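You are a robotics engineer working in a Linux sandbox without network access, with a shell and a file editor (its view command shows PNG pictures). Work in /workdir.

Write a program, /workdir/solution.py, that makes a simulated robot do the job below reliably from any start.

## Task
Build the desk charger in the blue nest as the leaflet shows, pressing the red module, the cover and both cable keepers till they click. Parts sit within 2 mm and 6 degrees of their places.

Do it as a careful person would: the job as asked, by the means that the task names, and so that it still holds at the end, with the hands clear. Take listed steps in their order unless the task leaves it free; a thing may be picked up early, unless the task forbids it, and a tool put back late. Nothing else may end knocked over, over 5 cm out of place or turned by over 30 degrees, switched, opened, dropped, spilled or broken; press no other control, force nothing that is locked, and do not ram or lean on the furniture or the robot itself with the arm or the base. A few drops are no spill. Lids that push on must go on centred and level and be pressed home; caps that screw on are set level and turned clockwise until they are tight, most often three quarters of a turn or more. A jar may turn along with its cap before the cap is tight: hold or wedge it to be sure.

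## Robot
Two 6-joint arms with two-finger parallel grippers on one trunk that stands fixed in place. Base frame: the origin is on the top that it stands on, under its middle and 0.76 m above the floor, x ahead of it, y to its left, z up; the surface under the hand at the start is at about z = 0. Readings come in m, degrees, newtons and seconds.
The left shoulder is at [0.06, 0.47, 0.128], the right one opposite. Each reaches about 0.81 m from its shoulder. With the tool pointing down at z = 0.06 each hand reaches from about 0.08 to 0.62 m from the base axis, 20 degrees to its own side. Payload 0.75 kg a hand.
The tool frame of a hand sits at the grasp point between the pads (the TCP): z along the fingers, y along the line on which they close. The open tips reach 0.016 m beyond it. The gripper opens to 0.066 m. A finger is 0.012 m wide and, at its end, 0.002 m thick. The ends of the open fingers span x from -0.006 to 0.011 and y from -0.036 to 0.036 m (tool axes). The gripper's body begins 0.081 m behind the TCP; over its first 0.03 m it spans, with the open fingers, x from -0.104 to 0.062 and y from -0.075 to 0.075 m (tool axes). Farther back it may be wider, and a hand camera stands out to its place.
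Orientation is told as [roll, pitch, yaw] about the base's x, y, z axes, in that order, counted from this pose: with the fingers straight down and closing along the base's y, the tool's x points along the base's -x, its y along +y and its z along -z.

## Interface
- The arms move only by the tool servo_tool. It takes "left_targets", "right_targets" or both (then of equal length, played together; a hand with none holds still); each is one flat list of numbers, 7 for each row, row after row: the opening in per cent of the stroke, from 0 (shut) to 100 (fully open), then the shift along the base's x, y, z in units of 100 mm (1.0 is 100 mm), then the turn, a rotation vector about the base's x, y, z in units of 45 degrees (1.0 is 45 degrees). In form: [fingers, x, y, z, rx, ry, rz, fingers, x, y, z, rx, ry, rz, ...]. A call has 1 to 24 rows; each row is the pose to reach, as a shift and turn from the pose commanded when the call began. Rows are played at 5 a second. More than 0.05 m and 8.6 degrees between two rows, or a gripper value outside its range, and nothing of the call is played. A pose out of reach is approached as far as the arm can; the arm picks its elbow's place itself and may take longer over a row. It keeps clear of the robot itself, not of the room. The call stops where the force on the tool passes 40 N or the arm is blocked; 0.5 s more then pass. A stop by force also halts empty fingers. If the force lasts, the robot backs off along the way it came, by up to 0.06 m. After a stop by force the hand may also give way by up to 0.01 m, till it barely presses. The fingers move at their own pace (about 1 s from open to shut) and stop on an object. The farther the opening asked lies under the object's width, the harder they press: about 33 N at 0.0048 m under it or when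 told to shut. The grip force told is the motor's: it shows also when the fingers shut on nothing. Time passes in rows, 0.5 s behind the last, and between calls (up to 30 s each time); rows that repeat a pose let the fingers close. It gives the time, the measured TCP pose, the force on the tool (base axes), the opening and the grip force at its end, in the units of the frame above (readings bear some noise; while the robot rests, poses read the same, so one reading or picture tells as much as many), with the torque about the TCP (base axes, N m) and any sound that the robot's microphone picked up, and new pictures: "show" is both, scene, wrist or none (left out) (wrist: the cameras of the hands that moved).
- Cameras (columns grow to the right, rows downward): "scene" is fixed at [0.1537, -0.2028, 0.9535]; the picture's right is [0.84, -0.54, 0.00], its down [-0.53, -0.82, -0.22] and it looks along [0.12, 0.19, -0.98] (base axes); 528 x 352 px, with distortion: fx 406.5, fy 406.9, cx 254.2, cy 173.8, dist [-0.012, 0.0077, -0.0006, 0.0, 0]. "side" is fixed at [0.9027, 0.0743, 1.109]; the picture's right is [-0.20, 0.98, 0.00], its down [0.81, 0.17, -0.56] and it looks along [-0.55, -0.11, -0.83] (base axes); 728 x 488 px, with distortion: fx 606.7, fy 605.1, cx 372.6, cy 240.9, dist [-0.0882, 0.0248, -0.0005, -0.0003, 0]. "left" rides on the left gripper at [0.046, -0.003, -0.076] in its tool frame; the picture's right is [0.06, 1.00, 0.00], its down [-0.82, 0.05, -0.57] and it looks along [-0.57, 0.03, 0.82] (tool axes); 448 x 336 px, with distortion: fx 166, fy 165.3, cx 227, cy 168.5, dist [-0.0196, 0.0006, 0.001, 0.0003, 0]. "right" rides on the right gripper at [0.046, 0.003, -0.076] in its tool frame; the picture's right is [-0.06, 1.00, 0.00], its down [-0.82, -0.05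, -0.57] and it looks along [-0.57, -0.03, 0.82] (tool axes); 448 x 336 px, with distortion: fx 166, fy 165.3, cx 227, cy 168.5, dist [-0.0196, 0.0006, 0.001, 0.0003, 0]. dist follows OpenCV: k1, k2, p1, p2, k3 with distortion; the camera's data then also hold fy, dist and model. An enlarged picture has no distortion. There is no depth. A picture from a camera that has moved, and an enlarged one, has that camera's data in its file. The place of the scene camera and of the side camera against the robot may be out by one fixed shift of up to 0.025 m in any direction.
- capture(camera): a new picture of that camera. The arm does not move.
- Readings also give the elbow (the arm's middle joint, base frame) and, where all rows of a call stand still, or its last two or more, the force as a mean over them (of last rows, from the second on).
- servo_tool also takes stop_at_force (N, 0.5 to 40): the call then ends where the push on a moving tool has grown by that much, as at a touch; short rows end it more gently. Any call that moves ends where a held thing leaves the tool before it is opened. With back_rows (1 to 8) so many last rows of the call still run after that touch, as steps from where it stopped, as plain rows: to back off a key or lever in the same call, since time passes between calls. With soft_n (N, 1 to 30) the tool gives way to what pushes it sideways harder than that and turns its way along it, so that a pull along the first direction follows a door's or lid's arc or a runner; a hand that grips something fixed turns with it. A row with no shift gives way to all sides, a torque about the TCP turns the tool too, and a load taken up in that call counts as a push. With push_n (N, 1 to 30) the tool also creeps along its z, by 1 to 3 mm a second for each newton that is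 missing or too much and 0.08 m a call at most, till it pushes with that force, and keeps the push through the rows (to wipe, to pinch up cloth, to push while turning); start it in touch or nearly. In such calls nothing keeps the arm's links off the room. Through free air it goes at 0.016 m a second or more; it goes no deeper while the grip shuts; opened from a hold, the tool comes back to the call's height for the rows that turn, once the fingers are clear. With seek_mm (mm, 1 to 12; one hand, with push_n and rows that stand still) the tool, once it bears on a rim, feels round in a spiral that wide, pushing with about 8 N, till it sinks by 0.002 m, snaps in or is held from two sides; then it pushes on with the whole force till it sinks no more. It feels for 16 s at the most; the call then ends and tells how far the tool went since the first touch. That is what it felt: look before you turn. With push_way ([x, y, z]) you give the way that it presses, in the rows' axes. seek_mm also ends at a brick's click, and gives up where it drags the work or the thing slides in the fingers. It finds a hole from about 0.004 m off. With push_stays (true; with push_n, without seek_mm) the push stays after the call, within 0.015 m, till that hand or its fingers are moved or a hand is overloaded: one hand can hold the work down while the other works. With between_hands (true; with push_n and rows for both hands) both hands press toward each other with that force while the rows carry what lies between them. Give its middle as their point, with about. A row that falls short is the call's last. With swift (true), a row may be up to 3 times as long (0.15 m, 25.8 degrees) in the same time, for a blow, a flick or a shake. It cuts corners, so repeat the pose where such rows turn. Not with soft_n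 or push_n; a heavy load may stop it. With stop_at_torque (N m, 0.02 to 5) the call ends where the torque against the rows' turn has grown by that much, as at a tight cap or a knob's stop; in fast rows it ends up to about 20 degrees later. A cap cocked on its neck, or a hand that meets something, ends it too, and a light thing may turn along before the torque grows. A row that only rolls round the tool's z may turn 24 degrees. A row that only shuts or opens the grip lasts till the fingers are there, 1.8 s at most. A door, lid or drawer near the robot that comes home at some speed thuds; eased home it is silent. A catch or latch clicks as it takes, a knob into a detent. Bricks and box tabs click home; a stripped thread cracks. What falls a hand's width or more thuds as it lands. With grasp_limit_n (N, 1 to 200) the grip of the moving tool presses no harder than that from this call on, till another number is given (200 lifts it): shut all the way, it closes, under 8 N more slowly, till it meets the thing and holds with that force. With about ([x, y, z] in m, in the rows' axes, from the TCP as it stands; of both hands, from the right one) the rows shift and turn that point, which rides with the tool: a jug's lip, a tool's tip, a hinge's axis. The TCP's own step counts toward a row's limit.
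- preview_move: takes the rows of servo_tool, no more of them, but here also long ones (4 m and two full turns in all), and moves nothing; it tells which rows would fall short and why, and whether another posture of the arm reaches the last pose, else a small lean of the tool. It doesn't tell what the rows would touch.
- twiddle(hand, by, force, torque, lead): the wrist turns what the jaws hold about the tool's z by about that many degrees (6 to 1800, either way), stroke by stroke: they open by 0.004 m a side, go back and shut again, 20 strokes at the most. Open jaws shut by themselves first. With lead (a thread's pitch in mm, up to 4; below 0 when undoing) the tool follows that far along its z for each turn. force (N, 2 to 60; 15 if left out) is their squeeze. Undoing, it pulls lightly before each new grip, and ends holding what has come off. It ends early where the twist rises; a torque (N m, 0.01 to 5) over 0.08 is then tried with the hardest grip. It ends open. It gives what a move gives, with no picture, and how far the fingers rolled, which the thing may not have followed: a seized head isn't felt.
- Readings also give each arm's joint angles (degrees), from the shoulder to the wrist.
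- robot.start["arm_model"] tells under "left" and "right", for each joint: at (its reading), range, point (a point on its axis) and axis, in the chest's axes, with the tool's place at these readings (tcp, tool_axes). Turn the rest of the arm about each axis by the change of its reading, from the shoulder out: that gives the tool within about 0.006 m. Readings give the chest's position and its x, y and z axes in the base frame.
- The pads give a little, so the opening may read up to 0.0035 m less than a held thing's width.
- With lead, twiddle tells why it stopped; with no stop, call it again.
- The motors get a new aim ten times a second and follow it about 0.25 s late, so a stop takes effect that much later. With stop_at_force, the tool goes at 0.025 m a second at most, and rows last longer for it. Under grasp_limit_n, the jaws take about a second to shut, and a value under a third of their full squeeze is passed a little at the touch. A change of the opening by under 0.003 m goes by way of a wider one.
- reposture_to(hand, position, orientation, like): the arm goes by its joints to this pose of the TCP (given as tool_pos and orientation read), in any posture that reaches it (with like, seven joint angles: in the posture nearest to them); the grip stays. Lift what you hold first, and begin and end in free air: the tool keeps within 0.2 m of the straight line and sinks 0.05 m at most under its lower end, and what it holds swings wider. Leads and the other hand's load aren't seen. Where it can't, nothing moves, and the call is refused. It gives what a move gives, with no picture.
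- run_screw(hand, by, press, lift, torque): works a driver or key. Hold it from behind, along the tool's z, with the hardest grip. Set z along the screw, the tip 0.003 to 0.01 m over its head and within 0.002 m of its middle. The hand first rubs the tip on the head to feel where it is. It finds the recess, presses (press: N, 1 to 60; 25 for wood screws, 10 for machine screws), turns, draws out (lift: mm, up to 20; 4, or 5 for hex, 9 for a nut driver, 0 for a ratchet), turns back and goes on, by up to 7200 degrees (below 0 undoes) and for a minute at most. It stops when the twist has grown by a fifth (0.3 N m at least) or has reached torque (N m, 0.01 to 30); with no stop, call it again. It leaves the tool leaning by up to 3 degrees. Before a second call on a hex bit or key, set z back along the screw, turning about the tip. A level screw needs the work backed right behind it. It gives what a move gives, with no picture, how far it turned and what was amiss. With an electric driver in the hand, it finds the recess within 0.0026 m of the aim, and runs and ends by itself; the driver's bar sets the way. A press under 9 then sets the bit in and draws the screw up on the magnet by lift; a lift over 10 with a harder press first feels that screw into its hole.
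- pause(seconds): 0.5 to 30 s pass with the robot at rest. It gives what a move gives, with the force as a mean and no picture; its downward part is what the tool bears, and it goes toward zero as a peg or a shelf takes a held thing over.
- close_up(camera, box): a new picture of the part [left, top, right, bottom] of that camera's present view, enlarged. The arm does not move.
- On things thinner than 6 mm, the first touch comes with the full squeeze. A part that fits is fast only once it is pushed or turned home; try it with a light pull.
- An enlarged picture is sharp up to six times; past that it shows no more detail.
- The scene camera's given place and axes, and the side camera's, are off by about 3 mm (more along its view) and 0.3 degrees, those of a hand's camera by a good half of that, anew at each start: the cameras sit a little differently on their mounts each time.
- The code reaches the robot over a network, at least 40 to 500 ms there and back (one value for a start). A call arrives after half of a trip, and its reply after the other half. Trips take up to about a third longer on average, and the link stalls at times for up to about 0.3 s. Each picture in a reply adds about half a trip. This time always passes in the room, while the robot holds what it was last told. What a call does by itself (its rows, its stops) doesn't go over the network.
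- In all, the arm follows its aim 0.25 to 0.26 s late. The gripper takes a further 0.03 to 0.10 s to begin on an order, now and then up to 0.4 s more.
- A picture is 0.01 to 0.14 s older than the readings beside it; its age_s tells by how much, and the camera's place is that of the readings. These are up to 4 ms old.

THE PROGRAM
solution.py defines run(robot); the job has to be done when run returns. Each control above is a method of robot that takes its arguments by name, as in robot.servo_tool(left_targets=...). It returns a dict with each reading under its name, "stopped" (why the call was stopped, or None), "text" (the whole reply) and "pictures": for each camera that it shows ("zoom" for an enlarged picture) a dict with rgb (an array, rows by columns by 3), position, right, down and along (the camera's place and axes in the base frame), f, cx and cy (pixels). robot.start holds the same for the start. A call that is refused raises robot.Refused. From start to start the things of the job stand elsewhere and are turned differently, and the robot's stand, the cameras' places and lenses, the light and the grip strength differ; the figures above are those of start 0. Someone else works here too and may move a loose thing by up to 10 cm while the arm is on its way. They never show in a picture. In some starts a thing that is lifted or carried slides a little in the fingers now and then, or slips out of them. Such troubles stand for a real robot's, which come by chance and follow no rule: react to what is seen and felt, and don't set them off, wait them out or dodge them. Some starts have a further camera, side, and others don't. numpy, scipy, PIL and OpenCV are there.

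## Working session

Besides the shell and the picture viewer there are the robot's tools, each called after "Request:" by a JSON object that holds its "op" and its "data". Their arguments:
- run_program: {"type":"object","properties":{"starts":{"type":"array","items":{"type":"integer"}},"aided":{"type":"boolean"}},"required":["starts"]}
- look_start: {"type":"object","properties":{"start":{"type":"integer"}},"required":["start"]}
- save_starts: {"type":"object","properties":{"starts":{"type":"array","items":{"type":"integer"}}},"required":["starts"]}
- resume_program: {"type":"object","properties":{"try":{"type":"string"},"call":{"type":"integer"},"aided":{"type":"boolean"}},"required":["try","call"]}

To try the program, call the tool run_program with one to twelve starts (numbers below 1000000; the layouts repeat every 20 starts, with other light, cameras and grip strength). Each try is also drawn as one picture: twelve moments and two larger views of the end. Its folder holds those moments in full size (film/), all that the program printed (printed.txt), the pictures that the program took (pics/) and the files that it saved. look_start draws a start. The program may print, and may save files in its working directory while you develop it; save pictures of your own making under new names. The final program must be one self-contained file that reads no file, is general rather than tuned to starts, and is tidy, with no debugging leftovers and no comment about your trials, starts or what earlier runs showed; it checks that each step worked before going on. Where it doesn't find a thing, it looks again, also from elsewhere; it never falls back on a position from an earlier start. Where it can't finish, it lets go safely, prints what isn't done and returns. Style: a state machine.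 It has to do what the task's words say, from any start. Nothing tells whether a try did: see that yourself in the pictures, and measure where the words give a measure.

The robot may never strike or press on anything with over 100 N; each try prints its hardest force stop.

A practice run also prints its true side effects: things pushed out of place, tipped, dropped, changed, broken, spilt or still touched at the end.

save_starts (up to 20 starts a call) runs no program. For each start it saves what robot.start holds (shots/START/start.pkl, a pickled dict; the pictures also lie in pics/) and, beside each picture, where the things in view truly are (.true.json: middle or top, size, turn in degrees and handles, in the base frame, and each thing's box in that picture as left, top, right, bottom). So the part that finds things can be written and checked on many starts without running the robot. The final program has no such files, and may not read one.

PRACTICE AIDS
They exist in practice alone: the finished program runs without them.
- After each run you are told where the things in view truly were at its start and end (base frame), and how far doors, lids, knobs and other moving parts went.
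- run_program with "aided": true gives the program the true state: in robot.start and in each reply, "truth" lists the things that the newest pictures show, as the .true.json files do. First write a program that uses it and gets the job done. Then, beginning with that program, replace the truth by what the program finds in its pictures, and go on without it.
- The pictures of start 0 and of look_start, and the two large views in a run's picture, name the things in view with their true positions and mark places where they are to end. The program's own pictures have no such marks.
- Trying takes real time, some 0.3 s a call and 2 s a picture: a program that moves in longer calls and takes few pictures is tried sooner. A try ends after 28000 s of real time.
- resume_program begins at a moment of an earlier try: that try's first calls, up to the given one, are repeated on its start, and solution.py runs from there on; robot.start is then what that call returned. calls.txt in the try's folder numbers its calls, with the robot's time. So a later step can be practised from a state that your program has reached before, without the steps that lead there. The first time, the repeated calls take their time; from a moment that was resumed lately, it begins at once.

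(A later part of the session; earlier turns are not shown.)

View /tmp/m.png

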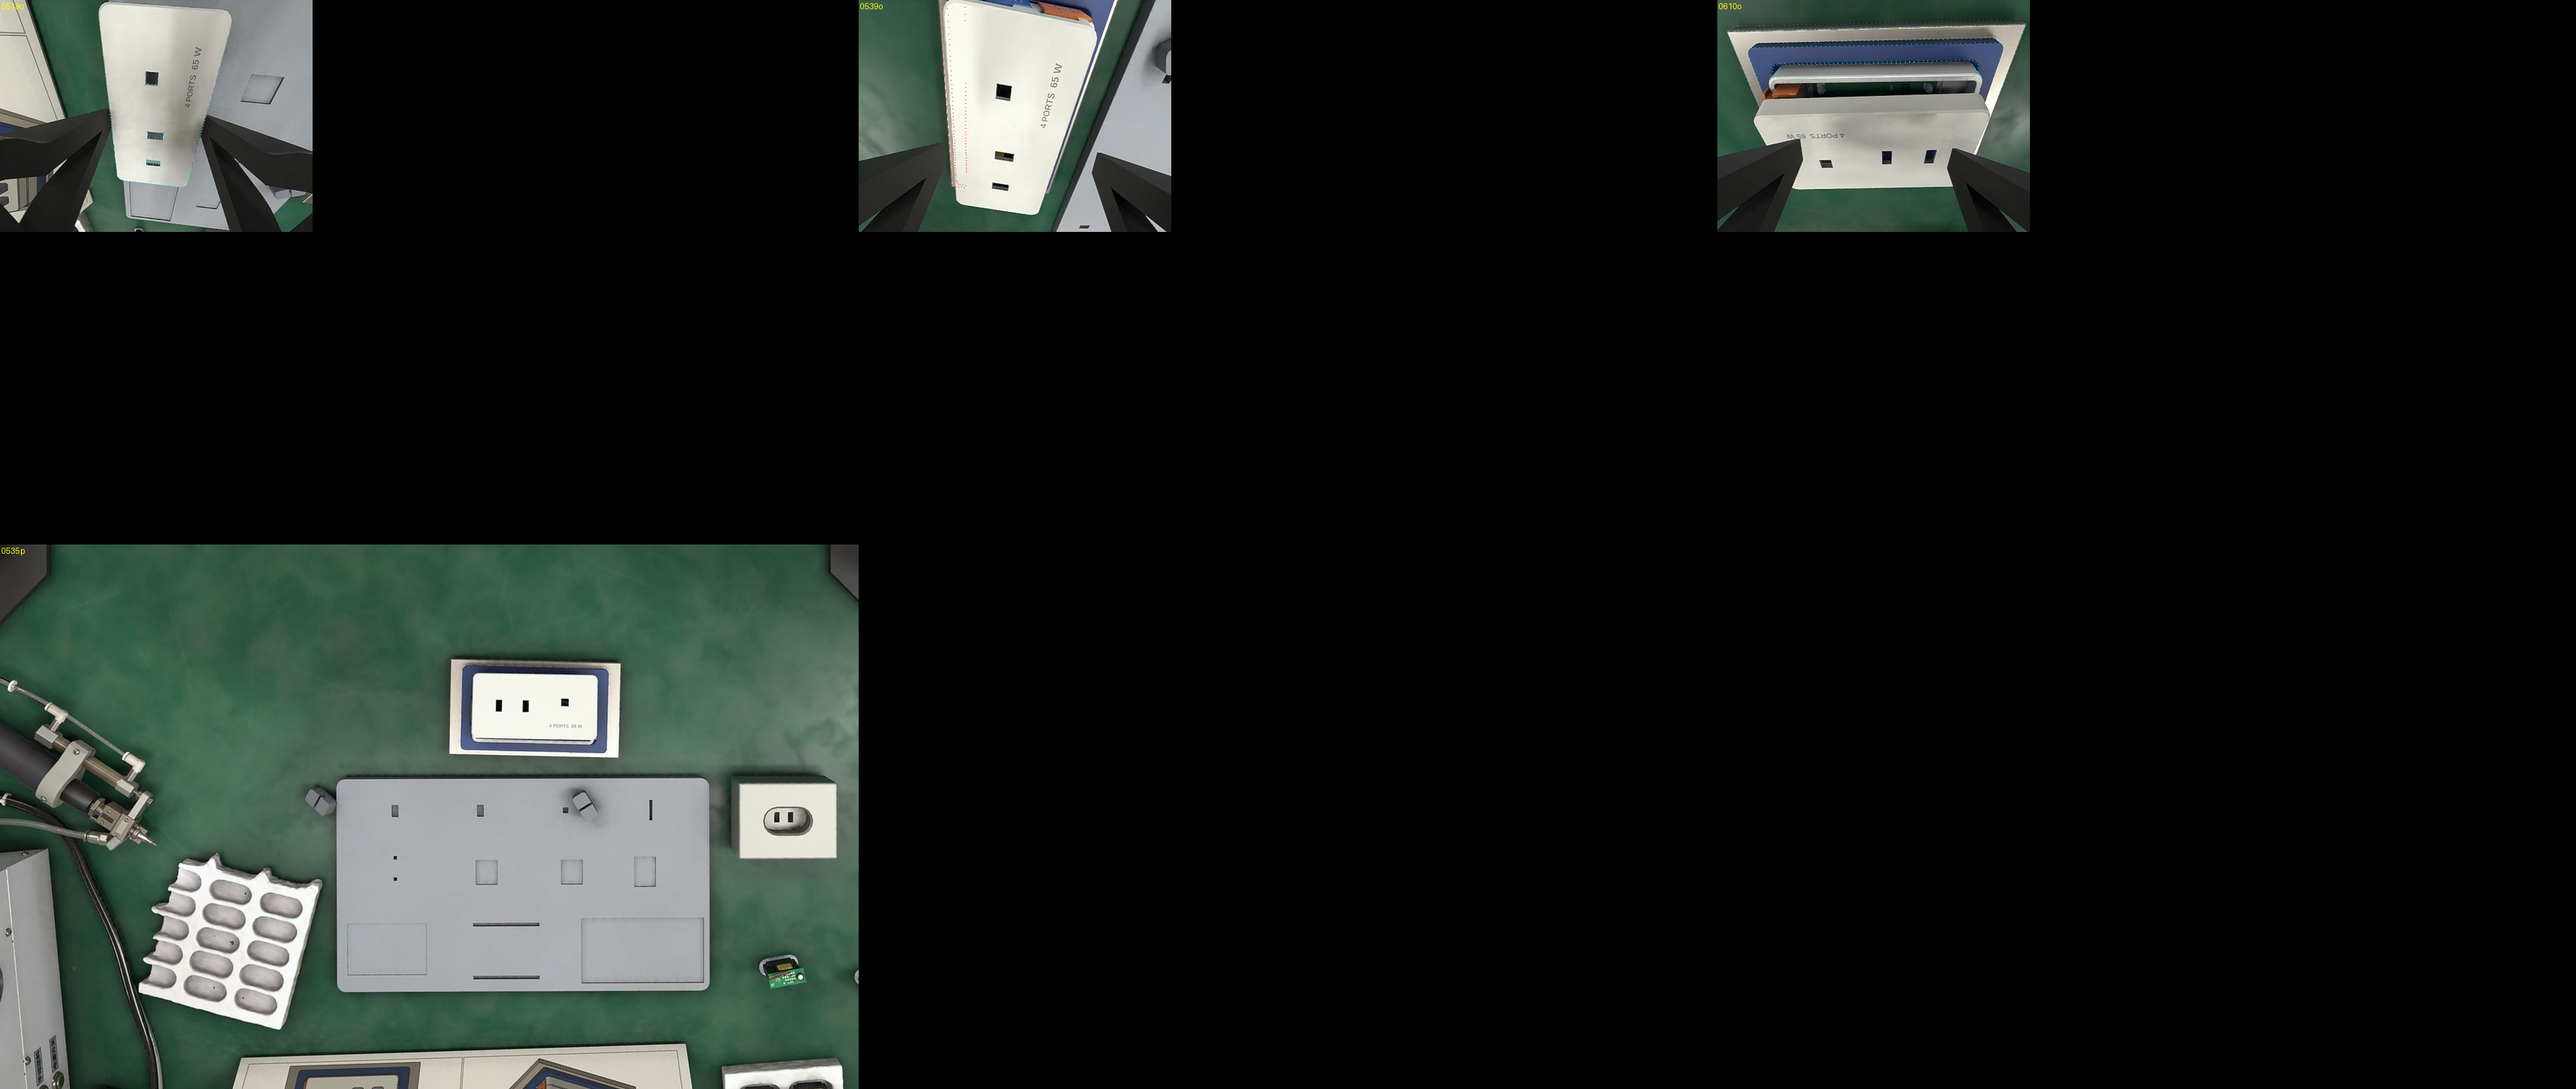

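```bash
cd /workdir; cat src/e_find.py
```

```text
# ---------------------------------------------------------------- recognising things

# For each colour: its hue and how far that may be off, and its ranges of saturation and value.
# In a model, a second word after the colour marks a detail that counts on its own.
SHADES = {
    'black': (0, 180, 0.0, 0.3, 0.0, 0.36), 'grey': (0, 180, 0.0, 0.2, 0.14, 0.68), 'metal': (0, 180, 0.0, 0.24, 0.12, 1.0),
    'steel': (0, 180, 0.0, 0.24, 0.33, 1.0), 'white': (0, 180, 0.0, 0.24, 0.4, 1.0),
    'blue': (219, 12, 0.3, 1.0, 0.15, 1.0), 'navy': (223, 12, 0.28, 1.0, 0.15, 0.85), 'red': (0, 10, 0.35, 1.0, 0.15, 1.0),
    'orange': (24, 8, 0.5, 1.0, 0.2, 1.0), 'gold': (42, 14, 0.25, 1.0, 0.3, 1.0), 'yellow': (53, 10, 0.38, 1.0, 0.2, 1.0),
    'green': (134, 18, 0.2, 1.0, 0.1, 0.9), 'mint': (124, 16, 0.27, 0.6, 0.3, 1.0),
    'brass': (88, 51, 0.25, 1.0, 0.1, 1.0), 'gleam': (45, 40, 0.03, 0.3, 0.7, 1.0), 'glare': (0, 180, 0.0, 0.27, 0.8, 1.0),
}
# How some colours look where they mirror the lamps, and how much that counts.
SHEENS = {'black': ('grey', 0.7), 'gold': ('gleam', 1.0), 'brass': ('glare', 1.0)}


def likeness(rgb, colour, lenience=1.0):
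    """How well each pixel, in an array of rows, suits the colour: 0 to 1."""
    colour = colour.split()[0]
    hue, off, s0, s1, v0, v1 = SHADES[colour]
    h, s, v = np.moveaxis(cv2.cvtColor(rgb / np.float32(255), cv2.COLOR_RGB2HSV), -1, 0)
    miss = np.maximum.reduce([(np.abs((h - hue + 180) % 360 - 180) - off) / 10, (s0 - s) / 0.1,
                              (s - s1) / 0.1 * np.minimum(v / 0.25 / lenience, 1) ** 2, (v0 - v) / 0.1,
                              (np.minimum(v, 1) - v1) / 0.1])
    sheen, credit = SHEENS.get(colour, (None, 0))
    return np.clip(1 - miss / lenience, credit and credit * likeness(rgb, sheen, lenience), 1)


def colour_match(view, model, T):
    """The share of the visible surface that has the right colour, and a bonus for each colour seen."""
    eye = apply(inv(T), view.camera[:3, 3])
    index = model.faces_seen(eye)
    index = index[view.free(apply(T, model.skin[index]))]
    if len(index) < 5:
        return 0.0, 0.0
    rgb = view.sample(view.rgb, view.project(apply(T, model.skin[index]))[0][None])
    weight = (model.skin_normal[index] * unit(eye - model.skin[index])).sum(1)
    total, bonus = 0.0, 0.0
    for k, colour in enumerate(model.colours):
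        mine = model.skin_colour[index] == k
        if mine.any():
            match = likeness(rgb[:, mine], colour)[0] @ weight[mine]
            total += match
            bonus += (match / weight[mine].sum() - 0.5) * min(1.0, weight[mine].sum() / 4) * (4 if 'pad' in colour else 1)
    return total / weight.sum(), bonus


class Sighting:
    """A pose of a thing, and how well one picture bears it out."""

    def __init__(self, view, model, T):
        self.T, self.support, self.colour, self.score = T, 0.0, 0.0, -9.0
        contour = Contour(view, model, T, 700)
        self.share = contour.share
        if len(contour.index) > 5:
            contour.lay(T)
            contour.search(4)
            found, lengths = contour.support(), contour.weight * contour.length / contour.weight.sum()
            self.support = found @ lengths / contour.length
            self.colour, bonus = colour_match(view, model, T)
            for k, colour in enumerate(model.colours):
                detail = lengths * (contour.colours == k).any(1) * (' ' in colour)
                bonus += 2.5 * (found - 0.4) @ detail / max(detail.sum(), 14)
            self.score = (self.support - 0.3) * np.sqrt(contour.length / (5 * model.size)) + 0.5 * (self.colour - 1) + 0.1 * bonus


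def lying_ways(kind, step, rests=None):
    """The distinct rotations in which the thing may rest on a level surface."""
    ways = []
    for up in kind.rests if rests is None else rests:
        period = 360 / len(kind.twins) if abs(up[2]) > 0.5 else 360
        ways += [rot(Z * yaw) @ aligning(up, Z) for yaw in np.arange(0, period, step)]
    return ways


def twin_near(kind, T, near):
    """Of the poses in which the thing looks the same as in T, the one nearest to another."""
    return min((T @ twin for twin in kind.twins), key=lambda U: angle(U @ inv(near)))


def distinct(kind, poses, most):
    kept = []
    for T in poses:
        middle = apply(T, kind.model.middle)
        if all(np.linalg.norm(middle - apply(U, kind.model.middle)) > 0.25 * kind.model.size
               or angle(twin_near(kind, T, U) @ inv(U)) > 17 for U in kept):
            kept.append(T)
        if len(kept) == most:
            break
    return kept


def recognise(view, kind, place, reach, room=None, firmness=(0,) * 6):
    """The likeliest poses of a thing whose middle is within reach of a place, best first.

    room: what the thing may lie or lean on; without it, it is flat on the table.
    firmness: for each axis, how much the fit keeps to the resting pose that it starts from.
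    """
    model, floors = kind.model, room.floors(place, reach + 0.3 * kind.model.size) if room else [0]
    scale = view.f / view.project(np.array([place[0], place[1], max(floors)]))[1]
    matcher = Matcher(view, 80 / (scale * model.size))
    widths = [w for w in (14, 9, 6, 4, 2.5, 1.6) if w < 0.04 * scale * model.size] + [1.0]

    def matched(poses, span, most):
        ranked = sorted((matcher.best(model, T, span * scale) for T in poses), key=lambda found: -found[0])
        return distinct(kind, (T for _, T in ranked if not room or room.bears(model, T)), most)

    def fitted(poses):
        hold, doubt = np.diag(np.add([0.02, 0.02, 0.05, 0.02, 0.02, 0.01], firmness)), np.diag(np.square([1, 1, 1.3, 1.2, 1.2, 3]))
        for rank, T in enumerate(poses):
            fits = [fit(model, T, [view], widths, (T, hold), 300)]
            if rank < 4 and not any(firmness):
                fits.append(fit(model, anneal(model, T, view, doubt, rank), [view], widths[-3:], (T, hold), 300))
            yield Sighting(view, model, max(fits, key=lambda found: found[1])[0])

    level = [kind.resting(R, place, floor) for R in lying_ways(kind, 10) for floor in floors]
    found = list(fitted(matched(level, reach, 8)))
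    if len(floors) > 1 and max([0] + [s.support for s in found]) < 0.68:
        ranked = sorted((matcher.best(model, T, reach * scale) for T in level[::len(floors)]), key=lambda found: -found[0])
        leaning = [kind.resting(rot(rot(Z * way) @ X * lean) @ T[:3, :3], apply(T, model.middle), min(floors))
                   for T in distinct(kind, [T for _, T in ranked], 4) for way in range(0, 360, 45) for lean in (17, 34)]
        found += fitted(matched(leaning, 0.25 * model.size, 5))
    found.sort(key=lambda s: -s.score)
    kept = distinct(kind, [s.T for s in found], 5)
    return [s for s in found if any(s.T is T for T in kept)]


def weighed(views, kind, poses, expected, trust):
    """Rival accounts of how a thing lies, best first; each is a sighting in each view, near one of the poses.

    The trust is added to the merit of an account in which the thing is turned as expected.
    """
    model = kind.model

    def sighted(view, T, mm):
        middle, doubt = apply(T, model.middle), np.diag([mm ** 2] * 3 + [3.0 ** 2] * 3)
        for ray in (unit(middle - other.camera[:3, 3]) for other in (view, views[-1])):
            doubt[:3, :3] += 2 * mm ** 2 * np.outer(ray, ray)
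        doubt = lever(T[:3, 3] - middle) @ doubt @ lever(T[:3, 3] - middle).T
        starts = [T] + [anneal(model, T, view, doubt, seed) for seed in range(2)]
        fits = [fit(model, start, [view], (2.5, 1.6, 1.0), (T, np.linalg.inv(doubt)), 300) for start in starts]
        return Sighting(view, model, max(fits, key=lambda found: found[1])[0])

    def merit(rival):
        return sum(seen.score for seen in rival) + trust * (angle(twin_near(kind, rival[-1].T, expected) @ inv(expected)) < 35)

    rivals = [[sighted(view, T, 1.8) for view in views] for T in distinct(kind, poses, 5)]
    for best in sorted(rivals, key=merit)[-1:]:
        rivals += [[sighted(view, seen.T @ flip, 0.7) for view, seen in zip(views, best)] for flip in kind.flips]
    rivals.sort(key=merit, reverse=True)
    kept = distinct(kind, [rival[-1].T for rival in rivals], 3)
    return [(merit(rival), rival) for rival in rivals if any(rival[-1].T is T for T in kept)]


def silhouette(view, points, margin):
    """The pixels within the margin, in mm, of the hull of some points."""
    mask = cv2.fillConvexPoly(np.zeros(view.shape[::-1], np.uint8), cv2.convexHull(view.project(points)[0].astype(np.int32)), 1)
    size = np.ones((2 * round(abs(margin) * view.f / view.camera[2, 3]) + 1,) * 2)
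    return (cv2.dilate if margin > 0 else cv2.erode)(mask, size) > 0


def foreign(view, tray):
    """The pixels of a top view that show neither the bare mat nor the bare tray."""
    red, green, blue = np.moveaxis(view.rgb, -1, 0)
    mat = (green > 1.04 * red + 1) & (green > 0.97 * blue) & (green > 1.03 * (red + blue) / 2 + 1)
    edges = np.sqrt((view.dx ** 2 + view.dy ** 2).sum(2)) > 5 + 0.04 * green
    hull = apply(tray.pose, TRAY.model.hull)
    top, whole = silhouette(view, hull[hull[:, 2] > TRAY_TOP / 2], -2), silhouette(view, hull, 2)
    found = np.where(whole, edges & top, edges | ~mat).astype(np.uint8)
    return cv2.morphologyEx(found, cv2.MORPH_CLOSE, cv2.getStructuringElement(cv2.MORPH_ELLIPSE, (11, 11))) > 0


def likely_places(view, kind, most, strange=None):
    """The places in a top view where the thing's edges and colours match best.

    strange: the pixels that nothing explains so far; a small thing has to be an island of them.
    """
    model, scale = kind.model, view.f / view.camera[2, 3]
    matcher = Matcher(view, 6.6 / np.sqrt(model.size) / scale)
    shape = np.round(view.shape * matcher.zoom).astype(int)
    width = 0.13 * model.size * scale * matcher.zoom

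    def blurred(image, widths=1):
        return cv2.GaussianBlur(cv2.resize(image.astype(np.float32), tuple(shape), interpolation=cv2.INTER_AREA), (0, 0), widths * width)

    shares = np.bincount(model.skin_colour, minlength=len(model.colours)) / len(model.skin)
    weight = sum(np.minimum(blurred(likeness(view.rgb, colour, 1.5), 1 if share > 0.9 else 1.6), 0.6 * share)
                 for colour, share in zip(model.colours, shares)) ** 2 / 0.36
    if strange is not None:
        weight *= np.minimum(blurred(strange) / 0.6, 1) * np.clip(1.3 - 1.8 * blurred(strange, 5), 0, 1)
    edges, cell = np.zeros_like(weight), int(0.21 * view.f * matcher.zoom)
    for u, v in itertools.product(range(0, shape[0], cell), range(0, shape[1], cell)):
        area = edges[v:v + cell, u:u + cell]
        if weight[v:v + cell, u:u + cell].max() > 0.25 * weight.max():
            place = view.on_level((np.array([u, v]) + cell / 2) / matcher.zoom, 10)
            for R in lying_ways(kind, 100 / np.sqrt(model.size)):
                T = kind.resting(R, place, 0 if kind in (NEST, TRAY) else TRAY_TOP / 2)
                middle = view.project(apply(T, model.middle))[0]
                first = np.array([u, v]) - np.round((middle + 0.5) * matcher.zoom - 0.5).astype(int)
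                np.maximum(area, matcher.scores(model, T, first, area.shape[::-1]), out=area)
    merit, places = edges * weight, []
    while len(places) < most and merit.max() > 0.03:
        pixel = np.unravel_index(merit.argmax(), merit.shape)[::-1]
        places.append(view.on_level((np.array(pixel) + 0.5) / matcher.zoom - 0.5, 0.5 * (TRAY_TOP + model.middle[2])))
        cv2.circle(merit, tuple(map(int, pixel)), int(4 * width), 0, -1)
    return places
```

```bash
cd /workdir; cat src/h_plan.py; cat dev/rep.py
```

```text
# ---------------------------------------------------------------- room to move

def rim(x, y, z, spacing):
    """Points round a level rectangle."""
    xs, ys = (np.linspace(a, b, int(abs(b - a) / spacing) + 2) for a, b in (x, y))
    return [(u, v, z) for u in xs for v in ys if u in x or v in y]


@functools.lru_cache(maxsize=None)
def finger_points(opening):
    """Points on both fingers' ends, in the tool frame."""
    points = []
    for back in (0, 2.5, 5, 8, 12, 17, 23, 30):
        x, y = (-2.2 - 0.367 * back, 7.9 + 0.192 * back), (0.1 * back, 1.7 + 0.442 * back)
        points += rim(x, y, 16 - back, 4 + 0.25 * back)
    points = np.array(points) + (0, opening / 2, 0)
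    return np.vstack([points, points * (1, -1, 1)]).astype(np.float32)


@functools.lru_cache(maxsize=None)
def body_points(opening):
    """Points on the fingers' roots, the gripper, its camera and the wrist."""
    half = opening / 2
    points = rim((-18, 16), (-half - 20, half + 20), -24, 14) + rim((-26, 22), (-half - 26, half + 26), -42, 14)
    points += rim((-34, 33), (-half - 28, half + 28), -62, 16) + rim((-22, 27), (-75, 75), -76, 16)
    points += rim((32, 62), (-24, 24), -68, 14) + rim((32, 64), (-24, 24), -92, 14)
    points += rim((-104, -30), (-25, 25), -91, 16) + rim((-116, 40), (-25, 25), -112, 24) + rim((-116, 40), (-35, 35), -148, 24)
    return np.array(points + rim((-40, 40), (-40, 40), -220, 40), np.float32)


class Room:
    """How high the known things stand over each square millimetre of the table, and how high the clutter may."""

    CORNER, SHAPE = np.array([-150, -600]), (850, 1200)
    LEVELS = (0, TRAY_TOP, NEST_FLOOR + 7, NEST_FLOOR + 20, NEST_FLOOR + 36)

    def __init__(self, tray, things, clutter):
        self.heights = np.zeros(self.SHAPE, np.float32)
        self.fill(apply(tray.pose, tray.kind.model.hull), TRAY_TOP)
        for thing in things:
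            self.draw(thing)
        self.clutter = clutter
        self.far, self.side = apply(tray.pose, tray.kind.model.hull)[:, 0].max(), tray.middle[1]
        self.grown = {}

    def lower(self, depth):
        self.heights -= depth
        self.grown.clear()

    @classmethod
    def cells(cls, points):
        return np.clip((points[..., :2] - cls.CORNER).astype(np.int32), 0, np.array(cls.SHAPE, np.int32) - 1)

    def fill(self, points, height):
        cv2.fillConvexPoly(self.heights, cv2.convexHull(self.cells(points)[:, ::-1].copy()), height)

    def draw(self, thing):
        points = apply(thing.pose, np.vstack([thing.kind.model.skin, thing.kind.model.point]))
        cells = self.cells(points)
        low, high = cells.min(0), cells.max(0) + 1
        patch = np.zeros(high - low + 8, np.float32)
        np.maximum.at(patch, tuple((cells - low + 4).T), points[:, 2].astype(np.float32))
        gaps = np.ones((1 + 2 * round(thing.kind.spacing * 1.4),) * 2)
        area = self.heights[low[0]:high[0], low[1]:high[1]]
        np.maximum(area, cv2.morphologyEx(patch, cv2.MORPH_CLOSE, gaps)[4:-4, 4:-4], out=area)

    def height(self, points, margin=0, wary=False):
        """The greatest height within the margin of each point; if wary, with the clutter."""
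        if (margin, wary) not in self.grown:
            heights = np.where(self.clutter > 0, np.maximum(self.heights, self.clutter), self.heights) if wary else self.heights
            self.grown[margin, wary] = cv2.dilate(heights, cv2.getStructuringElement(cv2.MORPH_ELLIPSE, (2 * margin + 1,) * 2))
        cells = self.cells(points)
        return self.grown[margin, wary][cells[..., 0], cells[..., 1]]

    def floors(self, place, reach):
        """The levels on which a thing near the place may lie."""
        around = place[:2] + np.vstack([circle(0, 0, reach, 8), circle(0, 0, reach / 2, 6)])
        return sorted({min(self.LEVELS, key=lambda level: abs(level - height)) for height in self.height(around)})

    def buries(self, model, T):
        """Whether a thing in this pose would be sunk into what is there."""
        points = apply(T, model.skin[::3])
        return np.mean(points[:, 2] < self.height(points) - 5) > 0.12

    def bears(self, model, T):
        """Whether a thing could be at rest in this pose: neither buried nor hovering."""
        points = apply(T, model.skin[::3])
        over = points[:, 2] - self.height(points)
        lowest = points[:, 2] < points[:, 2].min() + 7
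        return over.min() < 6 and np.mean(over[lowest] < 11) > 0.3 and not self.buries(model, T)

    def fence(self, points):
        """How far points are from the pole, from the leaflet behind the tray and from the feeder to its right."""
        x, y, z = np.moveaxis(points, -1, 0)
        return np.minimum.reduce([np.hypot(x, y) - 58, self.far + 54 + 0.48 * z - x, np.maximum(y - self.side + 415, 340 - x)])

    def clearance(self, world, margin, wary=False):
        """For each row of points, how far its lowest is over what stands there."""
        return (world[..., 2] - self.height(world, margin, wary)).min(-1)

    def cost(self, tools, openings):
        """The cost of having the gripper at each of these poses, with each of the openings in turn."""
        body = placed(tools, body_points(max(openings)))
        known, wary = self.clearance(body, 5), self.clearance(body, 5, True)
        cost = np.where((known > 4) & (self.fence(body).min(1) > 0), np.clip(1 - wary / 15, 0, 1) + 6 * (wary < 2), np.inf)
        for opening in openings:
            fit_so_far = np.flatnonzero(np.isfinite(cost))
            fingers = placed(tools[fit_so_far], finger_points(opening))
            tight, wary, roomy = self.clearance(fingers, 1), self.clearance(fingers, 1, True), self.clearance(fingers, 3, True)
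            extra = 0.3 * np.clip(1 - tight / 3, 0, 1) + 0.4 * (roomy < 0) + np.clip(-wary, 0, 3) * 3
            cost[fit_so_far] += np.where((tight > 0.2) & (self.fence(fingers).min(1) > -5), extra / len(openings), np.inf)
        return cost


def placed(poses, points):
    """The points as they lie for each pose."""
    poses = poses.astype(np.float32)
    return points @ np.swapaxes(poses[:, :3, :3], 1, 2) + poses[:, None, :3, 3]


def route(arm, goal, room, load=()):
    """Joint readings that lead to the goal's, well over all that is in the way; load holds points on what is carried."""
    opening = round(max(arm.width, arm.opening))
    points = np.vstack([finger_points(opening)[::3], body_points(opening), np.reshape(load, (-1, 3))]).astype(np.float32)
    between = [arm.folded(70)] if (abs(arm.joints[0]) > 110) != (abs(goal[0]) > 110) else []
    options = []
    for rises in sorted(itertools.product((0, 2, 4, 7, 10, 14, 20), repeat=2), key=sum):
        first, last = (q - (0, rise, 0, 0, 0, 0) for q, rise in zip((arm.joints, goal), rises))
        corners = [first, *between, last]
        fine = np.vstack([np.linspace(a, b, int(np.abs(b - a).max() / 1.5) + 2) for a, b in zip(corners, corners[1:])])
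        world = placed(arm.true_pose(fine), points)
        fence = room.fence(world).min(1)
        spare = min((world[..., 2] - room.height(world, 10, True)).min() - 16, fence.min() - min(fence[0] - 2, fence[-1] - 2, 10))
        options.append((spare, [first] * 3 * bool(rises[0]) + between + [last] * 3 * bool(rises[1]) + [goal]))
        if spare >= 0:
            break
    return max(options, key=lambda option: option[0])[1]


# ---------------------------------------------------------------- choosing grasps

class Grasps:
    """The ways to hold one kind of thing: the tool's poses in its frame, the widths and the costs."""

    def __init__(self, kind):
        pad = np.array([(x, 0, z) for x in np.linspace(-1.7, 7.4, 10) for z in np.linspace(7.5, 15.5, 9)])
        at_tip = pad[:, 2] > 13
        poses, widths, areas, costs = [], [], [], []
        for axis, (low, high, patches, *risk) in kind.faces.items():
            closing, others = np.eye(3)[axis], np.delete(np.arange(3), axis)
            anchors = np.array(kind.anchors, float)
            anchors[:, axis] = (low + high) / 2
            for side, swing in itertools.product(SIDES, range(0, 360, 15)):
                approach = rot(closing * swing) @ np.eye(3)[others[1]]
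                R = np.c_[np.cross(side * closing, approach), side * closing, approach]
                for anchor, along, across in itertools.product(np.unique(anchors, axis=0), np.arange(-6, 6.1, 1.5), (-3, 0, 3)):
                    T = pose(R, anchor + R @ ((across, 0, along) - TIP))
                    u, v = apply(T, pad)[:, others].T
                    on = np.any([(u > u0) & (u < u1) & (v > v0) & (v < v1) for u0, u1, v0, v1 in patches], axis=0)
                    if on[at_tip].sum() >= 5:
                        poses.append(T), widths.append(high - low)
                        costs.append(0.05 * (abs(across) + 6 - along + max(np.linalg.norm(anchor - anchors[0]) - 3, 0)) + sum(risk))
                        areas.append(on.sum() + on[at_tip].sum())
        area = np.array(areas) / max(areas)
        keep = area > 0.3
        self.poses, self.widths = np.array(poses)[keep], np.array(widths)[keep]
        self.costs = (4 * (1 - area) ** 2 + costs)[keep]
        self.kind = kind

    def opening(self, width, spare):
        return round(min(width + spare, Arm.STROKE))

    def costs_at(self, arm, T, room, seated=False):
        """For each grasp, the cost of using it on the thing at T, and the tool's pose for that."""
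        costs, tools = np.full(len(self.poses), np.inf), np.zeros_like(self.poses)
        spare = SEAT_SPARE if seated else PICK_SPARE
        for twin in self.kind.twins:
            options = T @ twin @ self.poses
            lean = np.degrees(np.arccos(np.clip(-options[:, 2, 2], -1, 1)))
            slant = np.degrees(np.arccos(options[:, 2, :3] @ unit(arm.mount[:3, 3] - TIP)))
            cost = np.where(lean < 62, (lean / 45) ** 2 * (0.5 + 3 * seated) + seated * (np.maximum(slant - 35, 0) / 35) ** 2, np.inf)
            upright = np.flatnonzero(np.isfinite(cost))
            cost[upright] += np.maximum(arm.strain(options[upright]), arm.strain(shift(0, 0, 25) @ options[upright]))
            for width in np.unique(self.widths):
                open_to = np.flatnonzero((cost < costs) & (self.widths == width))
                if len(open_to):
                    cost[open_to] += room.cost(options[open_to], (round(width), self.opening(width, spare)))
            better = cost < costs
            costs[better], tools[better] = cost[better], options[better]
        return costs, tools


@functools.lru_cache(maxsize=None)
def grasps_of(kind):
    return Grasps(kind)


PICK_SPARE, SEAT_SPARE = 9, 5
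Plan = collections.namedtuple('Plan', 'cost arm grip width goal final')


def free_spots(room, kind, near):
    """Places on the bare table where a part may be put down on the way."""
    grid = np.stack(np.mgrid[150:330:10, -260:261:10], -1).reshape(-1, 2)
    taken = ((room.heights > room.heights.min() + 1) | (room.clutter > 0)).astype(np.uint8)
    cells = room.cells(grid)
    space = cv2.distanceTransform(1 - taken, cv2.DIST_L2, 5)[cells[:, 0], cells[:, 1]] - kind.model.size / 2
    spots = []
    for wish in near:
        merit = np.minimum(space, 55) - 0.15 * np.linalg.norm(grid - wish[:2], axis=1) - 200 * (space < 8)
        if all(np.linalg.norm(grid[merit.argmax()] - spot) > 40 for spot in spots):
            spots.append(grid[merit.argmax()])
    return spots


def plan_transfer(arms, kind, start, seats, room, penalties=lambda arm, tools: 0):
    """The cheapest next move of a part towards one of its seats, or None.

    penalties(arm, tools) adds what earlier attempts have taught about taking it from the start.
    """
    grasps = grasps_of(kind)
    picks, onward = {}, {}
    for arm in arms:
        costs, tools = grasps.costs_at(arm, start, room)
        picks[arm] = costs + grasps.costs + penalties(arm, tools), tools
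        onward[arm] = [(*grasps.costs_at(arm, seat, room, seated=True), True) for seat in seats]

    def cheapest():
        options = []
        for arm, (pick, tools) in picks.items():
            for costs, goals, final in onward[arm]:
                k = (pick + costs).argmin()
                options.append(Plan(pick[k] + costs[k], arm, inv(start) @ tools[k], grasps.widths[k],
                                    goals[k] @ inv(tools[k]) @ start, final))
        return min(options, key=lambda plan: plan.cost)

    if cheapest().cost > 2.5:
        wishes = [start[:3, 3], seats[0][:3, 3], np.array([240, 0])]
        stops = [kind.resting(R, spot, 0) for spot in free_spots(room, kind, wishes) for R in lying_ways(kind, 30, kind.stands)]
        tables = {arm: [grasps.costs_at(arm, T, room) for T in stops] for arm in arms}
        handling = {arm: np.array([costs for costs, _ in tables[arm]]) for arm in arms}
        rest = {arm: np.min([costs for costs, _, _ in onward[arm]], axis=0) for arm in arms}
        for _ in range(3):
            from_stop = 1.5 + np.min([(handling[arm] + grasps.costs + rest[arm]).min(1) for arm in arms], axis=0)
            rest = {arm: np.minimum(rest[arm], (handling[arm] + from_stop[:, None]).min(0)) for arm in arms}
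        for arm in arms:
            onward[arm] += [(costs + later, goals, False) for (costs, goals), later in zip(tables[arm], from_stop)]
    plan = cheapest()
    return plan if np.isfinite(plan.cost) else None


def vantage(arm, point, distance, room, earlier=(), opening=Arm.STROKE):
    """A tool pose whose camera sees the point from that far, if possible from another side than the earlier rays."""
    heading = np.degrees(np.arctan2(*(point - arm.shoulder)[1::-1]))
    R = np.array([rot(Z * heading) @ rot(Y * -lean) @ rot(Z * roll) @ rot(Y * tip) @ DOWN
                  for lean in (0, 12, 24, 36, 48) for roll in range(-160, 161, 20) for tip in (-12, 0, 12)])
    sight = unit(np.array([-0.3, 0.0, 1.0]))
    tools = pose(R, point - R @ (arm.mount[:3, 3] + distance * sight))
    rays = R @ sight
    slant = np.degrees(np.arccos(-rays[:, 2]))
    cost = arm.strain(tools) + ((slant - (26 if distance < 200 else 10)) / 20) ** 2 + np.abs(arm.aim(tools) - arm.joints)[:, 3:].max(1) / 250
    for ray in earlier:
        cost += 3 * np.clip(1 - np.degrees(np.arccos(np.clip(rays @ ray, -1, 1))) / 42, 0, 1)
    lines = point - rays[:, None] * np.arange(22.0, 80, 4)[:, None]
    cost += 2 * (room.clearance(lines, 4, True) < 4)
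    hand = placed(tools, np.vstack([finger_points(round(opening))[::3], body_points(round(opening))]))
    cost[(room.clearance(hand, 8, True) < 12) | (room.fence(hand).min(1) < 7)] = np.inf
    return tools[cost.argmin()] if np.isfinite(cost.min()) else None
# offline replay helpers
import sys,re
sys.path.insert(0,'/workdir/dev')
from lab import *
exec(src())
np.set_printoptions(precision=2,suppress=True,linewidth=170)
KINDS={k:v for k,v in list(globals().items()) if isinstance(v,Kind)}
TRUE={'HOUSING':'lower housing','BOARD':'main board','GUIDE':'light guide','COOLER':'cooling block','MODULE':'control module','INLET':'mains inlet','ORANGE_PORT':'orange port block','BLUE_PORT':'blue port block','COVER':'top cover','KEEPER':'cable keeper','NEST':'assembly nest'}
def load(run,n):
    f='/workdir/runs/%s/v/%04d'%(run,n); d=pickle.load(open(f+'.pkl','rb'))
    v=View(dict(rgb=np.array(Image.open(f+'.png').convert('RGB')).astype(np.float32),f=d['f'],cx=d['centre'][0],cy=d['centre'][1]),d['camera']); v.d=d; v.name=run[4:]+':%d'%n
    return v
def block(v,skip,fingers=True):
    d=v.d
    v.blockers=[(FINGERS[s].model,d['tool']@shift(0,s*d['width']/2,0)) for s in SIDES]*fingers
    v.blockers+=[(KINDS[n].model,T) for k,(n,T,*_) in enumerate(d['things']) if k!=skip and np.linalg.norm(T[:3,3]-d['things'][skip][1][:3,3])<(KINDS[n].model.size/2+70)]
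def room_of(d,skip):
    th=[Thing(KINDS[n],T) for k,(n,T,h,_) in enumerate(d['things']) if k!=skip and not h]
    return Room(th[0],th[1:],np.zeros(Room.SHAPE,np.float32))
def truth_of(v,name,near):
    c=[t for t in v.d['truth'] or [] if t['name']==TRUE[name]]
    return min(c,key=lambda t:np.linalg.norm(np.array(t['centre'])*1000-near)) if c else None
def drawn(v,model,T,text=''):
    im=np.clip(v.picture['rgb'],0,255).astype(np.uint8).copy(); c=Contour(v,model,T,1500)
    if len(c.index)>5:
        c.lay(T); c.search(4)
        for p,s in zip(c.pixels,c.support()):
            x,y=int(round(p[0])),int(round(p[1]))
            if 0<=x<im.shape[1] and 0<=y<im.shape[0]: im[y,x]=(0,255,255) if s>0.35 else (255,0,255)
    cv2.putText(im,v.name+' '+text,(3,12),0,0.42,(255,255,0)); return im
def locates(pat):
    for d in sorted(glob.glob('/workdir/runs/'+pat)):
        run=os.path.basename(d); first=None
        if not os.path.exists(d+'/log.txt'): continue
        for line in open(d+'/log.txt'):
            w=line.split()
            if line.startswith('STATE'): first=int(w[1]) if 'find' in w else None
            elif w[:1]==['track'] and first is not None and w[1].isdigit(): first=int(w[1])
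            elif w[:1]==['adopt'] and first is not None:
                ns=[n for n in range(first+1,int(w[1])+1) if os.path.exists(d+'/v/%04d.pkl'%n)]
                mid=np.array([float(x) for x in re.search(r'\[(.*?)\]',line).group(1).split()])
                yield run,w[2],ns,mid
class FR:
    start=pickle.load(open('/workdir/shots/0/start.pkl','rb'))
def tiles_of(run,last):
    """the overhead tiles of the panorama that ended with call `last`"""
    d='/workdir/runs/'+run+'/pics/'; out=[]
    ns=sorted(int(os.path.basename(f).split('_')[0]) for f in glob.glob(d+'*_zoom.json'))
    groups=[]
    for n in ns:
        e=json.load(open(d+'%03d_zoom.json'%n))
        if e['position'][2]>0.7:
            e['n']=n
            if groups and groups[-1][-1]['n']==n-1 and groups[-1][-1]['position']==e['position']: groups[-1].append(e)
            else: groups.append([e])
    g=min(groups,key=lambda g:abs(g[-1]['n']-last))
    for e in g: e['rgb']=np.array(Image.open(d+'%03d_zoom.png'%e['n']).convert('RGB')).astype(np.float32)
    return g
def bench_of(run,last=0):
    g=tiles_of(run,last); cam=Camera('scene',g[0],camera_pose(g[0]))
    b=Bench(FR); b.overheads=[cam]; b.belief.admit(cam,spread(15,.3))
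    for a in b.arms: a.note(a.forward(a.folded(150)))
    return b,top_view(g,cam,WORK_AREA,1.5)
NM={id(v):k for k,v in KINDS.items()}
```

```bash
cd /workdir; python dev/ins.py '027_start203' 'top cover' 1500; grep -n "red module insert" runs/023_start105/log.txt; awk '/red module insert/{c=1} c' runs/023_start105/log.txt | sed -E 's/ +/ /g; s/\[ /[/g; s/ \]/]/g' | cut -c1-130 | head -60
```

```text
027 203 L0 (-0.4 0.4 6.8) (-0.4 -1.3 6.4) (-0.4 -1.3 6.4) (-0.5 -1.0 6.3) (-0.5 -1.0 6.3) (-0.3 -1.1 6.3) (-0.3 -1.1 6.3) (-0.4 -0.5 6.2) (-0.4 -0.5 6.2) (-1.6 -0.6 6.7)  | L0 (0.0 -1.0 6.7) (0.6 -1.4 3.5) (0.6 -1.4 3.5) (-0.1 -0.7 3.2) (-0.1 -0.7 3.2) (-0.5 0.3 3.3) (-0.5 0.3 3.3) (0.0 0.1 3.2) (0.0 0.1 3.2) b4[0.0 0.0] b9[0.5 -0.3] b15[0.3 0.0] (-1.0 0.0 3.2)  | PRESS | L0 (0.1 0.7 5.5) (-0.2 -0.2 1.9) (-0.2 -0.2 1.9) SNAP (-0.3 0.5 -0.3) (-0.3 0.5 -0.3) (-0.3 0.5 -0.3) 
350:STATE 264 red module insert t=544 real=836
STATE 264 red module insert t=544 real=836
 mv 265 l cont to [184.6 -104.32 60.19] miss [-0.76 1.77 -2.07] F [-1.6 2.1 -0.9] w 24.7
 mv 266 l free to [186.02 -105.36 61.45] miss [0.66 0.73 -0.82] F [-1.8 1.6 -0.2] w 24.7
 mv 267 l cont to [186.61 -107.08 58.03] miss [1.26 -0.97 1.77] F [1.3 -2.6 1.2] w 24.7
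 misfit [-0.5 -1.64 2.82 -0.18 0.2 0.18]
 mv 268 l cont to [186.71 -107.67 57.02] miss [1.36 -1.57 2.76] F [-2.7 5.6 0.1] w 24.7
 bear 4 [186.8 -106.97 56.83] F [-3.2 6.8 9.6]
 bear 9 [186.75 -106.64 56.77] F [-1. 2. 12.9]
 bear 15 [186.57 -106.31 56.72] F [-2.1 -1.1 17.9]
 track 0272 MODULE OK sup [0.54 0.55] inn [0.31 0.43 1.37 -0.85 -1.96 1.12] z 2.0
 track 0272 HOUSING OK sup [0.77 0.77] inn [0.15 0.37 -0.22 -0.42 -0.02 0.01] z 1.6
 track 0272 BOARD OK sup [0.65] inn [0.49 0.31 0.36 0.07 0.2 0.14] z 1.9
 track 0272 NEST OK sup [0.86] inn [-0.22 -0.09 -0.08 -0.12 -0.06 0.08] z 1.3
 misfit [0.1 -0.31 1.07 -1.38 -1.04 -1.08]
 mv 274 l cont to [184.77 -105.88 65.5] miss [4.37 -1.28 -1.6] F [3.8 -10.5 -0.9] w 30.9
 mv 275 l free to [185.25 -105.87 78.76] miss [0.48 0. -2.74] F [2.1 -7.3 -1.7] w 30.9
STATE 275 red module check t=563 real=891
 mv 276 l free to [195.63 -86.04 82.3] miss [2.67 1.8 -1.95] F [1.9 -3.1 -2.] w 65.8
 track 0277 HOUSING OK sup [0.71 0.71] inn [0.07 -0.06 -0.11 -0.01 0.1 -0.13] z 0.6
 track 0277 BOARD OK sup [0.54] inn [-0.1 0.46 -0.03 -0.1 0.01 -0.19] z 1.4
 track 0277 NEST OK sup [0.84] inn [0.26 0.18 0.16 0.09 0.11 -0.11] z 1.4
 track 0277 MODULE OK sup [0.58 0.58] inn [-0.7 0.01 -0.73 -0.07 1.77 -0.92] z 1.3
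 mv 278 l free to [169.98 -105.05 95.12] miss [-2.43 1. 2.8] F [-2.5 17.7 -3.7] w 65.8
 track 0279 HOUSING OK sup [0.63 0.63] inn [-0.31 -0.52 0.58 0.14 0.28 0.1] z 1.9
 track 0279 BOARD OK sup [0.57] inn [-0.25 0.02 0.39 -0.01 -0.03 -0.02] z 0.9
 track 0279 NEST OK sup [0.52] inn [0.85 0.13 -0.26 0.35 -0.88 0.17] z 4.1
 track 0279 MODULE OK sup [0.62 0.6] inn [0.2 -0.41 -0.45 -1.33 0.34 0.03] z 1.4
 misfit [-0.12 -0.41 0.54 -0.39 0.19 -1.54]
STATE 279 red module press t=569 real=903
 mv 280 l free to [182.76 -118.22 80.1] miss [0.12 -0.49 1.62] F [-0.6 -4.4 0.3] w 0.2
 mv 281 l free to [182.95 -118.51 67.78] miss [0.31 -0.78 1.29] F [-0.1 -3.4 0.2] w 0.2
 mv 282 l free to [182.92 -117.91 69.89] miss [0.28 -0.18 3.4] F [-4.4 22.1 -3.1] w 0.2
 mv 283 l free to [182.55 -119.34 67.34] miss [-0.09 -1.61 0.86] F [1. -12.5 2.2] w 0.2
 SOUND 284 {'heard': 'snap'}
 mv 284 l cont to [183.13 -119.51 63.17] miss [0.49 -1.77 1.68] F [1.2 -7.4 1.5] w 0.2
 mv 285 l cont to [182.68 -116.92 70.41] miss [0.04 0.82 -1.08] F [-2.6 11.3 -2.6] w 0.2
 mv 286 l free to [182.8 -117.74 86.83] miss [0.16 -0. -6.65] F [4.8 -23.7 1.9] w 66.3
 mv 287 l free to [188.83 -104.95 89.34] miss [3.13 1.63 -3.26] F [-0.2 3.4 -2.9] w 66.3
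 track 0288 HOUSING OK sup [0.58 0.58] inn [0.24 -0.41 0.39 0.36 0.32 0.07] z 2.2
 track 0288 BOARD OK sup [0.58] inn [0.52 -0.27 -0.02 0.37 -0.07 0.08] z 1.9
 track 0288 NEST NO sup [0.74] inn [-0.1 -0.92 -1.57 0.14 0.19 -0.11] z 5.2
 track 0288 MODULE OK sup [0.51 0.51] inn [0.5 1.76 -0.94 5.93 0.05 0.12] z 3.5
 mv 289 l free to [184.47 -106.96 92.33] miss [0.39 0.56 -0.28] F [-0.2 4.5 -2.4] w 66.3
 track 0290 HOUSING OK sup [0.6 0.6] inn [-0.26 -0.71 0.63 0.35 -0.23 0.14] z 2.4
 track 0290 NEST OK sup [0.87] inn [-0.55 -0.8 -0.06 0.79 -0. -0.27] z 4.3
 track 0290 BOARD OK sup [0.58] inn [0.41 0.31 0.24 0.41 -0.16 0.16] z 2.1
 track 0290 MODULE OK sup [0.48 0.48] inn [0.31 -1.52 -1.06 -3.03 -1.63 1.29] z 3.7
 misfit [0.6 -0.16 -0.34 -0.2 -3.42 -1.35]
STATE 290 red module accept t=590 real=938
STATE 290 mains inlet find t=590 real=938
 mv 291 l free to [419.48 90.63 72.64] miss [1.52 2.08 2.28] F [0.9 -1.1 -1.4] w 66.3
 mv 293 l free to [407.33 90.17 70.54] miss [1.09 0.48 -0.1] F [-2.1 4. -1.4] w 66.3
 adopt 0294 INLET [411.75 84.51 10.52] yaw 29.8 tilt 0.3 sup [0.73 0.7] z [10.3 11.25]
 misfit [214.61 -137.01 -22.47 0.2 -0.26 -38.05]
STATE 294 mains inlet choose t=599 real=947
 plan 0.70 left w 26.0 final lean 0/0 tip [-3. -0. 13.5] goal [204.06 -62.73 23.08]
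STATE 294 mains inlet pick t=599 real=947
 mv 295 l free to [412.09 82.88 61.47] miss [0.29 -1.31 -0.05] F [2.9 -2.9 -1.] w 34.7
 track 0296 INLET OK sup [0.68 0.68] inn [0.15 0.88 -0.94 -0.6 0.9 -0.21] z 2.0
 mv 297 l free to [411.79 82.21 46.54] miss [-0.01 -2.54 1.02] F [3.6 -5.2 0.] w 34.7
```

```bash
cd /workdir; for r in 207 216; do n=$(grep -n "^>> cooling" runs/027_start$r/log.txt | head -1 | cut -d: -f1); sed -n $((n-18)),$((n+2))p runs/027_start$r/log.txt | sed -E 's/ +/ /g; s/\[ /[/g; s/ \]/]/g' | cut -c1-140; echo; done
```

```text
 track 0179 GUIDE OK sup [0.57 0.59] inn [0.7 -0.03 -0.79 -1.29 -0.54 -2.22] z 1.3
 misfit [0.12 0.22 0.46 -0.1 -0.3 1.09]
STATE 179 light guide accept t=321 real=550
STATE 179 cooling block find t=321 real=550
 mv 180 r free to [500.21 -230.91 72.56] miss [1.45 -3.83 1.27] F [-9.2 -4.5 -1.4] w 66.3
 mv 182 r free to [501.06 -212.98 72.21] miss [-0.85 -1.35 -0.28] F [-9.4 -5.7 -3.5] w 66.3
 adopt 0183 COOLER [503.92 -219.77 10.92] yaw 0.8 tilt 98.4 sup [0.73 0.7] z [10.45 10.87]
 misfit [-168.47 -296.62 -20.66 24.09 -95.53 -14.49]
STATE 183 cooling block choose t=330 real=563
 plan 8.03 right w 22 stage lean 10/30 tip [-0.2 3.35 15.] goal [230. -247. 5.]
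STATE 183 cooling block pick t=330 real=568
 mv 184 r free to [505.08 -228.07 58.93] miss [-0.03 1.01 -0.57] F [-0.7 0.3 -0.5] w 31.2
 track 0185 COOLER OK sup [0.72 0.72] inn [-0.41 0.72 -0.07 -0.11 0.3 0.17] z 1.2
 mv 186 r free to [504.14 -227.28 44.73] miss [-0.05 -0.89 0.93] F [-2.4 -0.4 1.1] w 31.2
 mv 187 r free to [503.46 -225.17 26.62] miss [0.03 -0.99 -1.35] F [-2.6 -1.4 -0.6] w 31.2
 mv 188 r free to [503.75 -223.78 26.83] miss [0.32 0.41 -1.14] F [-1.2 -1. -0.7] w 31.2
 mv 189 r free to [503.75 -223.87 27.03] miss [0.32 0.31 -0.94] F [0.5 0.5 -2.] w 31.2
 mv 190 r free to [502.35 -224.58 26.72] miss [-1.08 -0.39 -1.25] F [-7.5 -2.7 -1.] w 31.2
>> cooling block: the fingers did not close on it as planned
STATE 192 cooling block recover t=352 real=590
 mv 193 r cont to [503.93 -224.72 56.43] miss [0.58 -0.95 -1.9] F [3.9 2. 0.1] w 31.2

 track 0130 FP OK sup [0.9] inn [-0.47 -0.13 1.37 0.16 -0.03 -0.02] z 1.3
 mv 131 r free to [161.43 -28.95 100.95] miss [0.26 2.47 1.06] F [0.1 7.6 2.] w 66.0
 track 0132 NEST OK sup [0.7] inn [0.02 -1.92 0.46 0.4 -0.98 -0.38] z 4.0
 mv 133 r free to [205.1 -29.62 99.] miss [1.19 -0.28 -0.88] F [-0.3 0.8 -1.5] w 66.0
 track 0134 NEST OK sup [0.73] inn [1.95 3.19 1.78 0.92 -0.08 -0.23] z 4.0
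 mv 135 r free to [181.85 -16.68 101.8] miss [0.07 1.2 -0.94] F [1.2 5.5 -1.5] w 66.0
 track 0136 NEST OK sup [0.88] inn [-0.88 -0.24 -0.26 -0.08 -0.05 0.08] z 1.7
 mv 137 r free to [409.15 -46.81 191.76] miss [2.89 -4.87 1.] F [-6. -8.6 -4.4] w 66.0
 track 0138 TRAY NO sup [0.98] inn [2.18 0.81 4.22 0.2 -0.56 0.22] z 6.6
 mv 139 r free to [224.5 -135.26 67.52] miss [1.84 0.98 1.63] F [1.8 3.4 -0.6] w 66.0
 mv 141 r free to [197.24 -161.96 66.11] miss [0.64 0.54 2.03] F [1.8 -0.7 1.1] w 66.0
 adopt 0142 COOLER [211.13 -145.37 5.13] yaw 161.7 tilt 89.6 sup [0.82 0.74] z [6.41 7.41]
 misfit [-116.92 -45.27 -27.92 19.17 -88.01 19.92]
STATE 142 cooling block choose t=253 real=473
 plan 7.20 right w 22 stage lean 14/15 tip [-1.45 0.39 15.] goal [181.26 133.5 5.]
STATE 142 cooling block pick t=253 real=478
 mv 144 r free to [216.2 -145.61 48.98] miss [-1.54 -0.7 -1.46] F [0.2 0.8 -1.2] w 30.9
 track 0145 COOLER NO sup [0.01 0.01] inn [0.95 1.57 -0.08 0.05 -0.05 -1.28] z 0.8
>> cooling block: it is no longer where it was seen
STATE 145 cooling block recover t=263 real=487
 mv 146 r cont to [216.73 -144.24 78.76] miss [0.4 1.16 -0.17] F [2.8 3.8 -0.5] w 30.9
```

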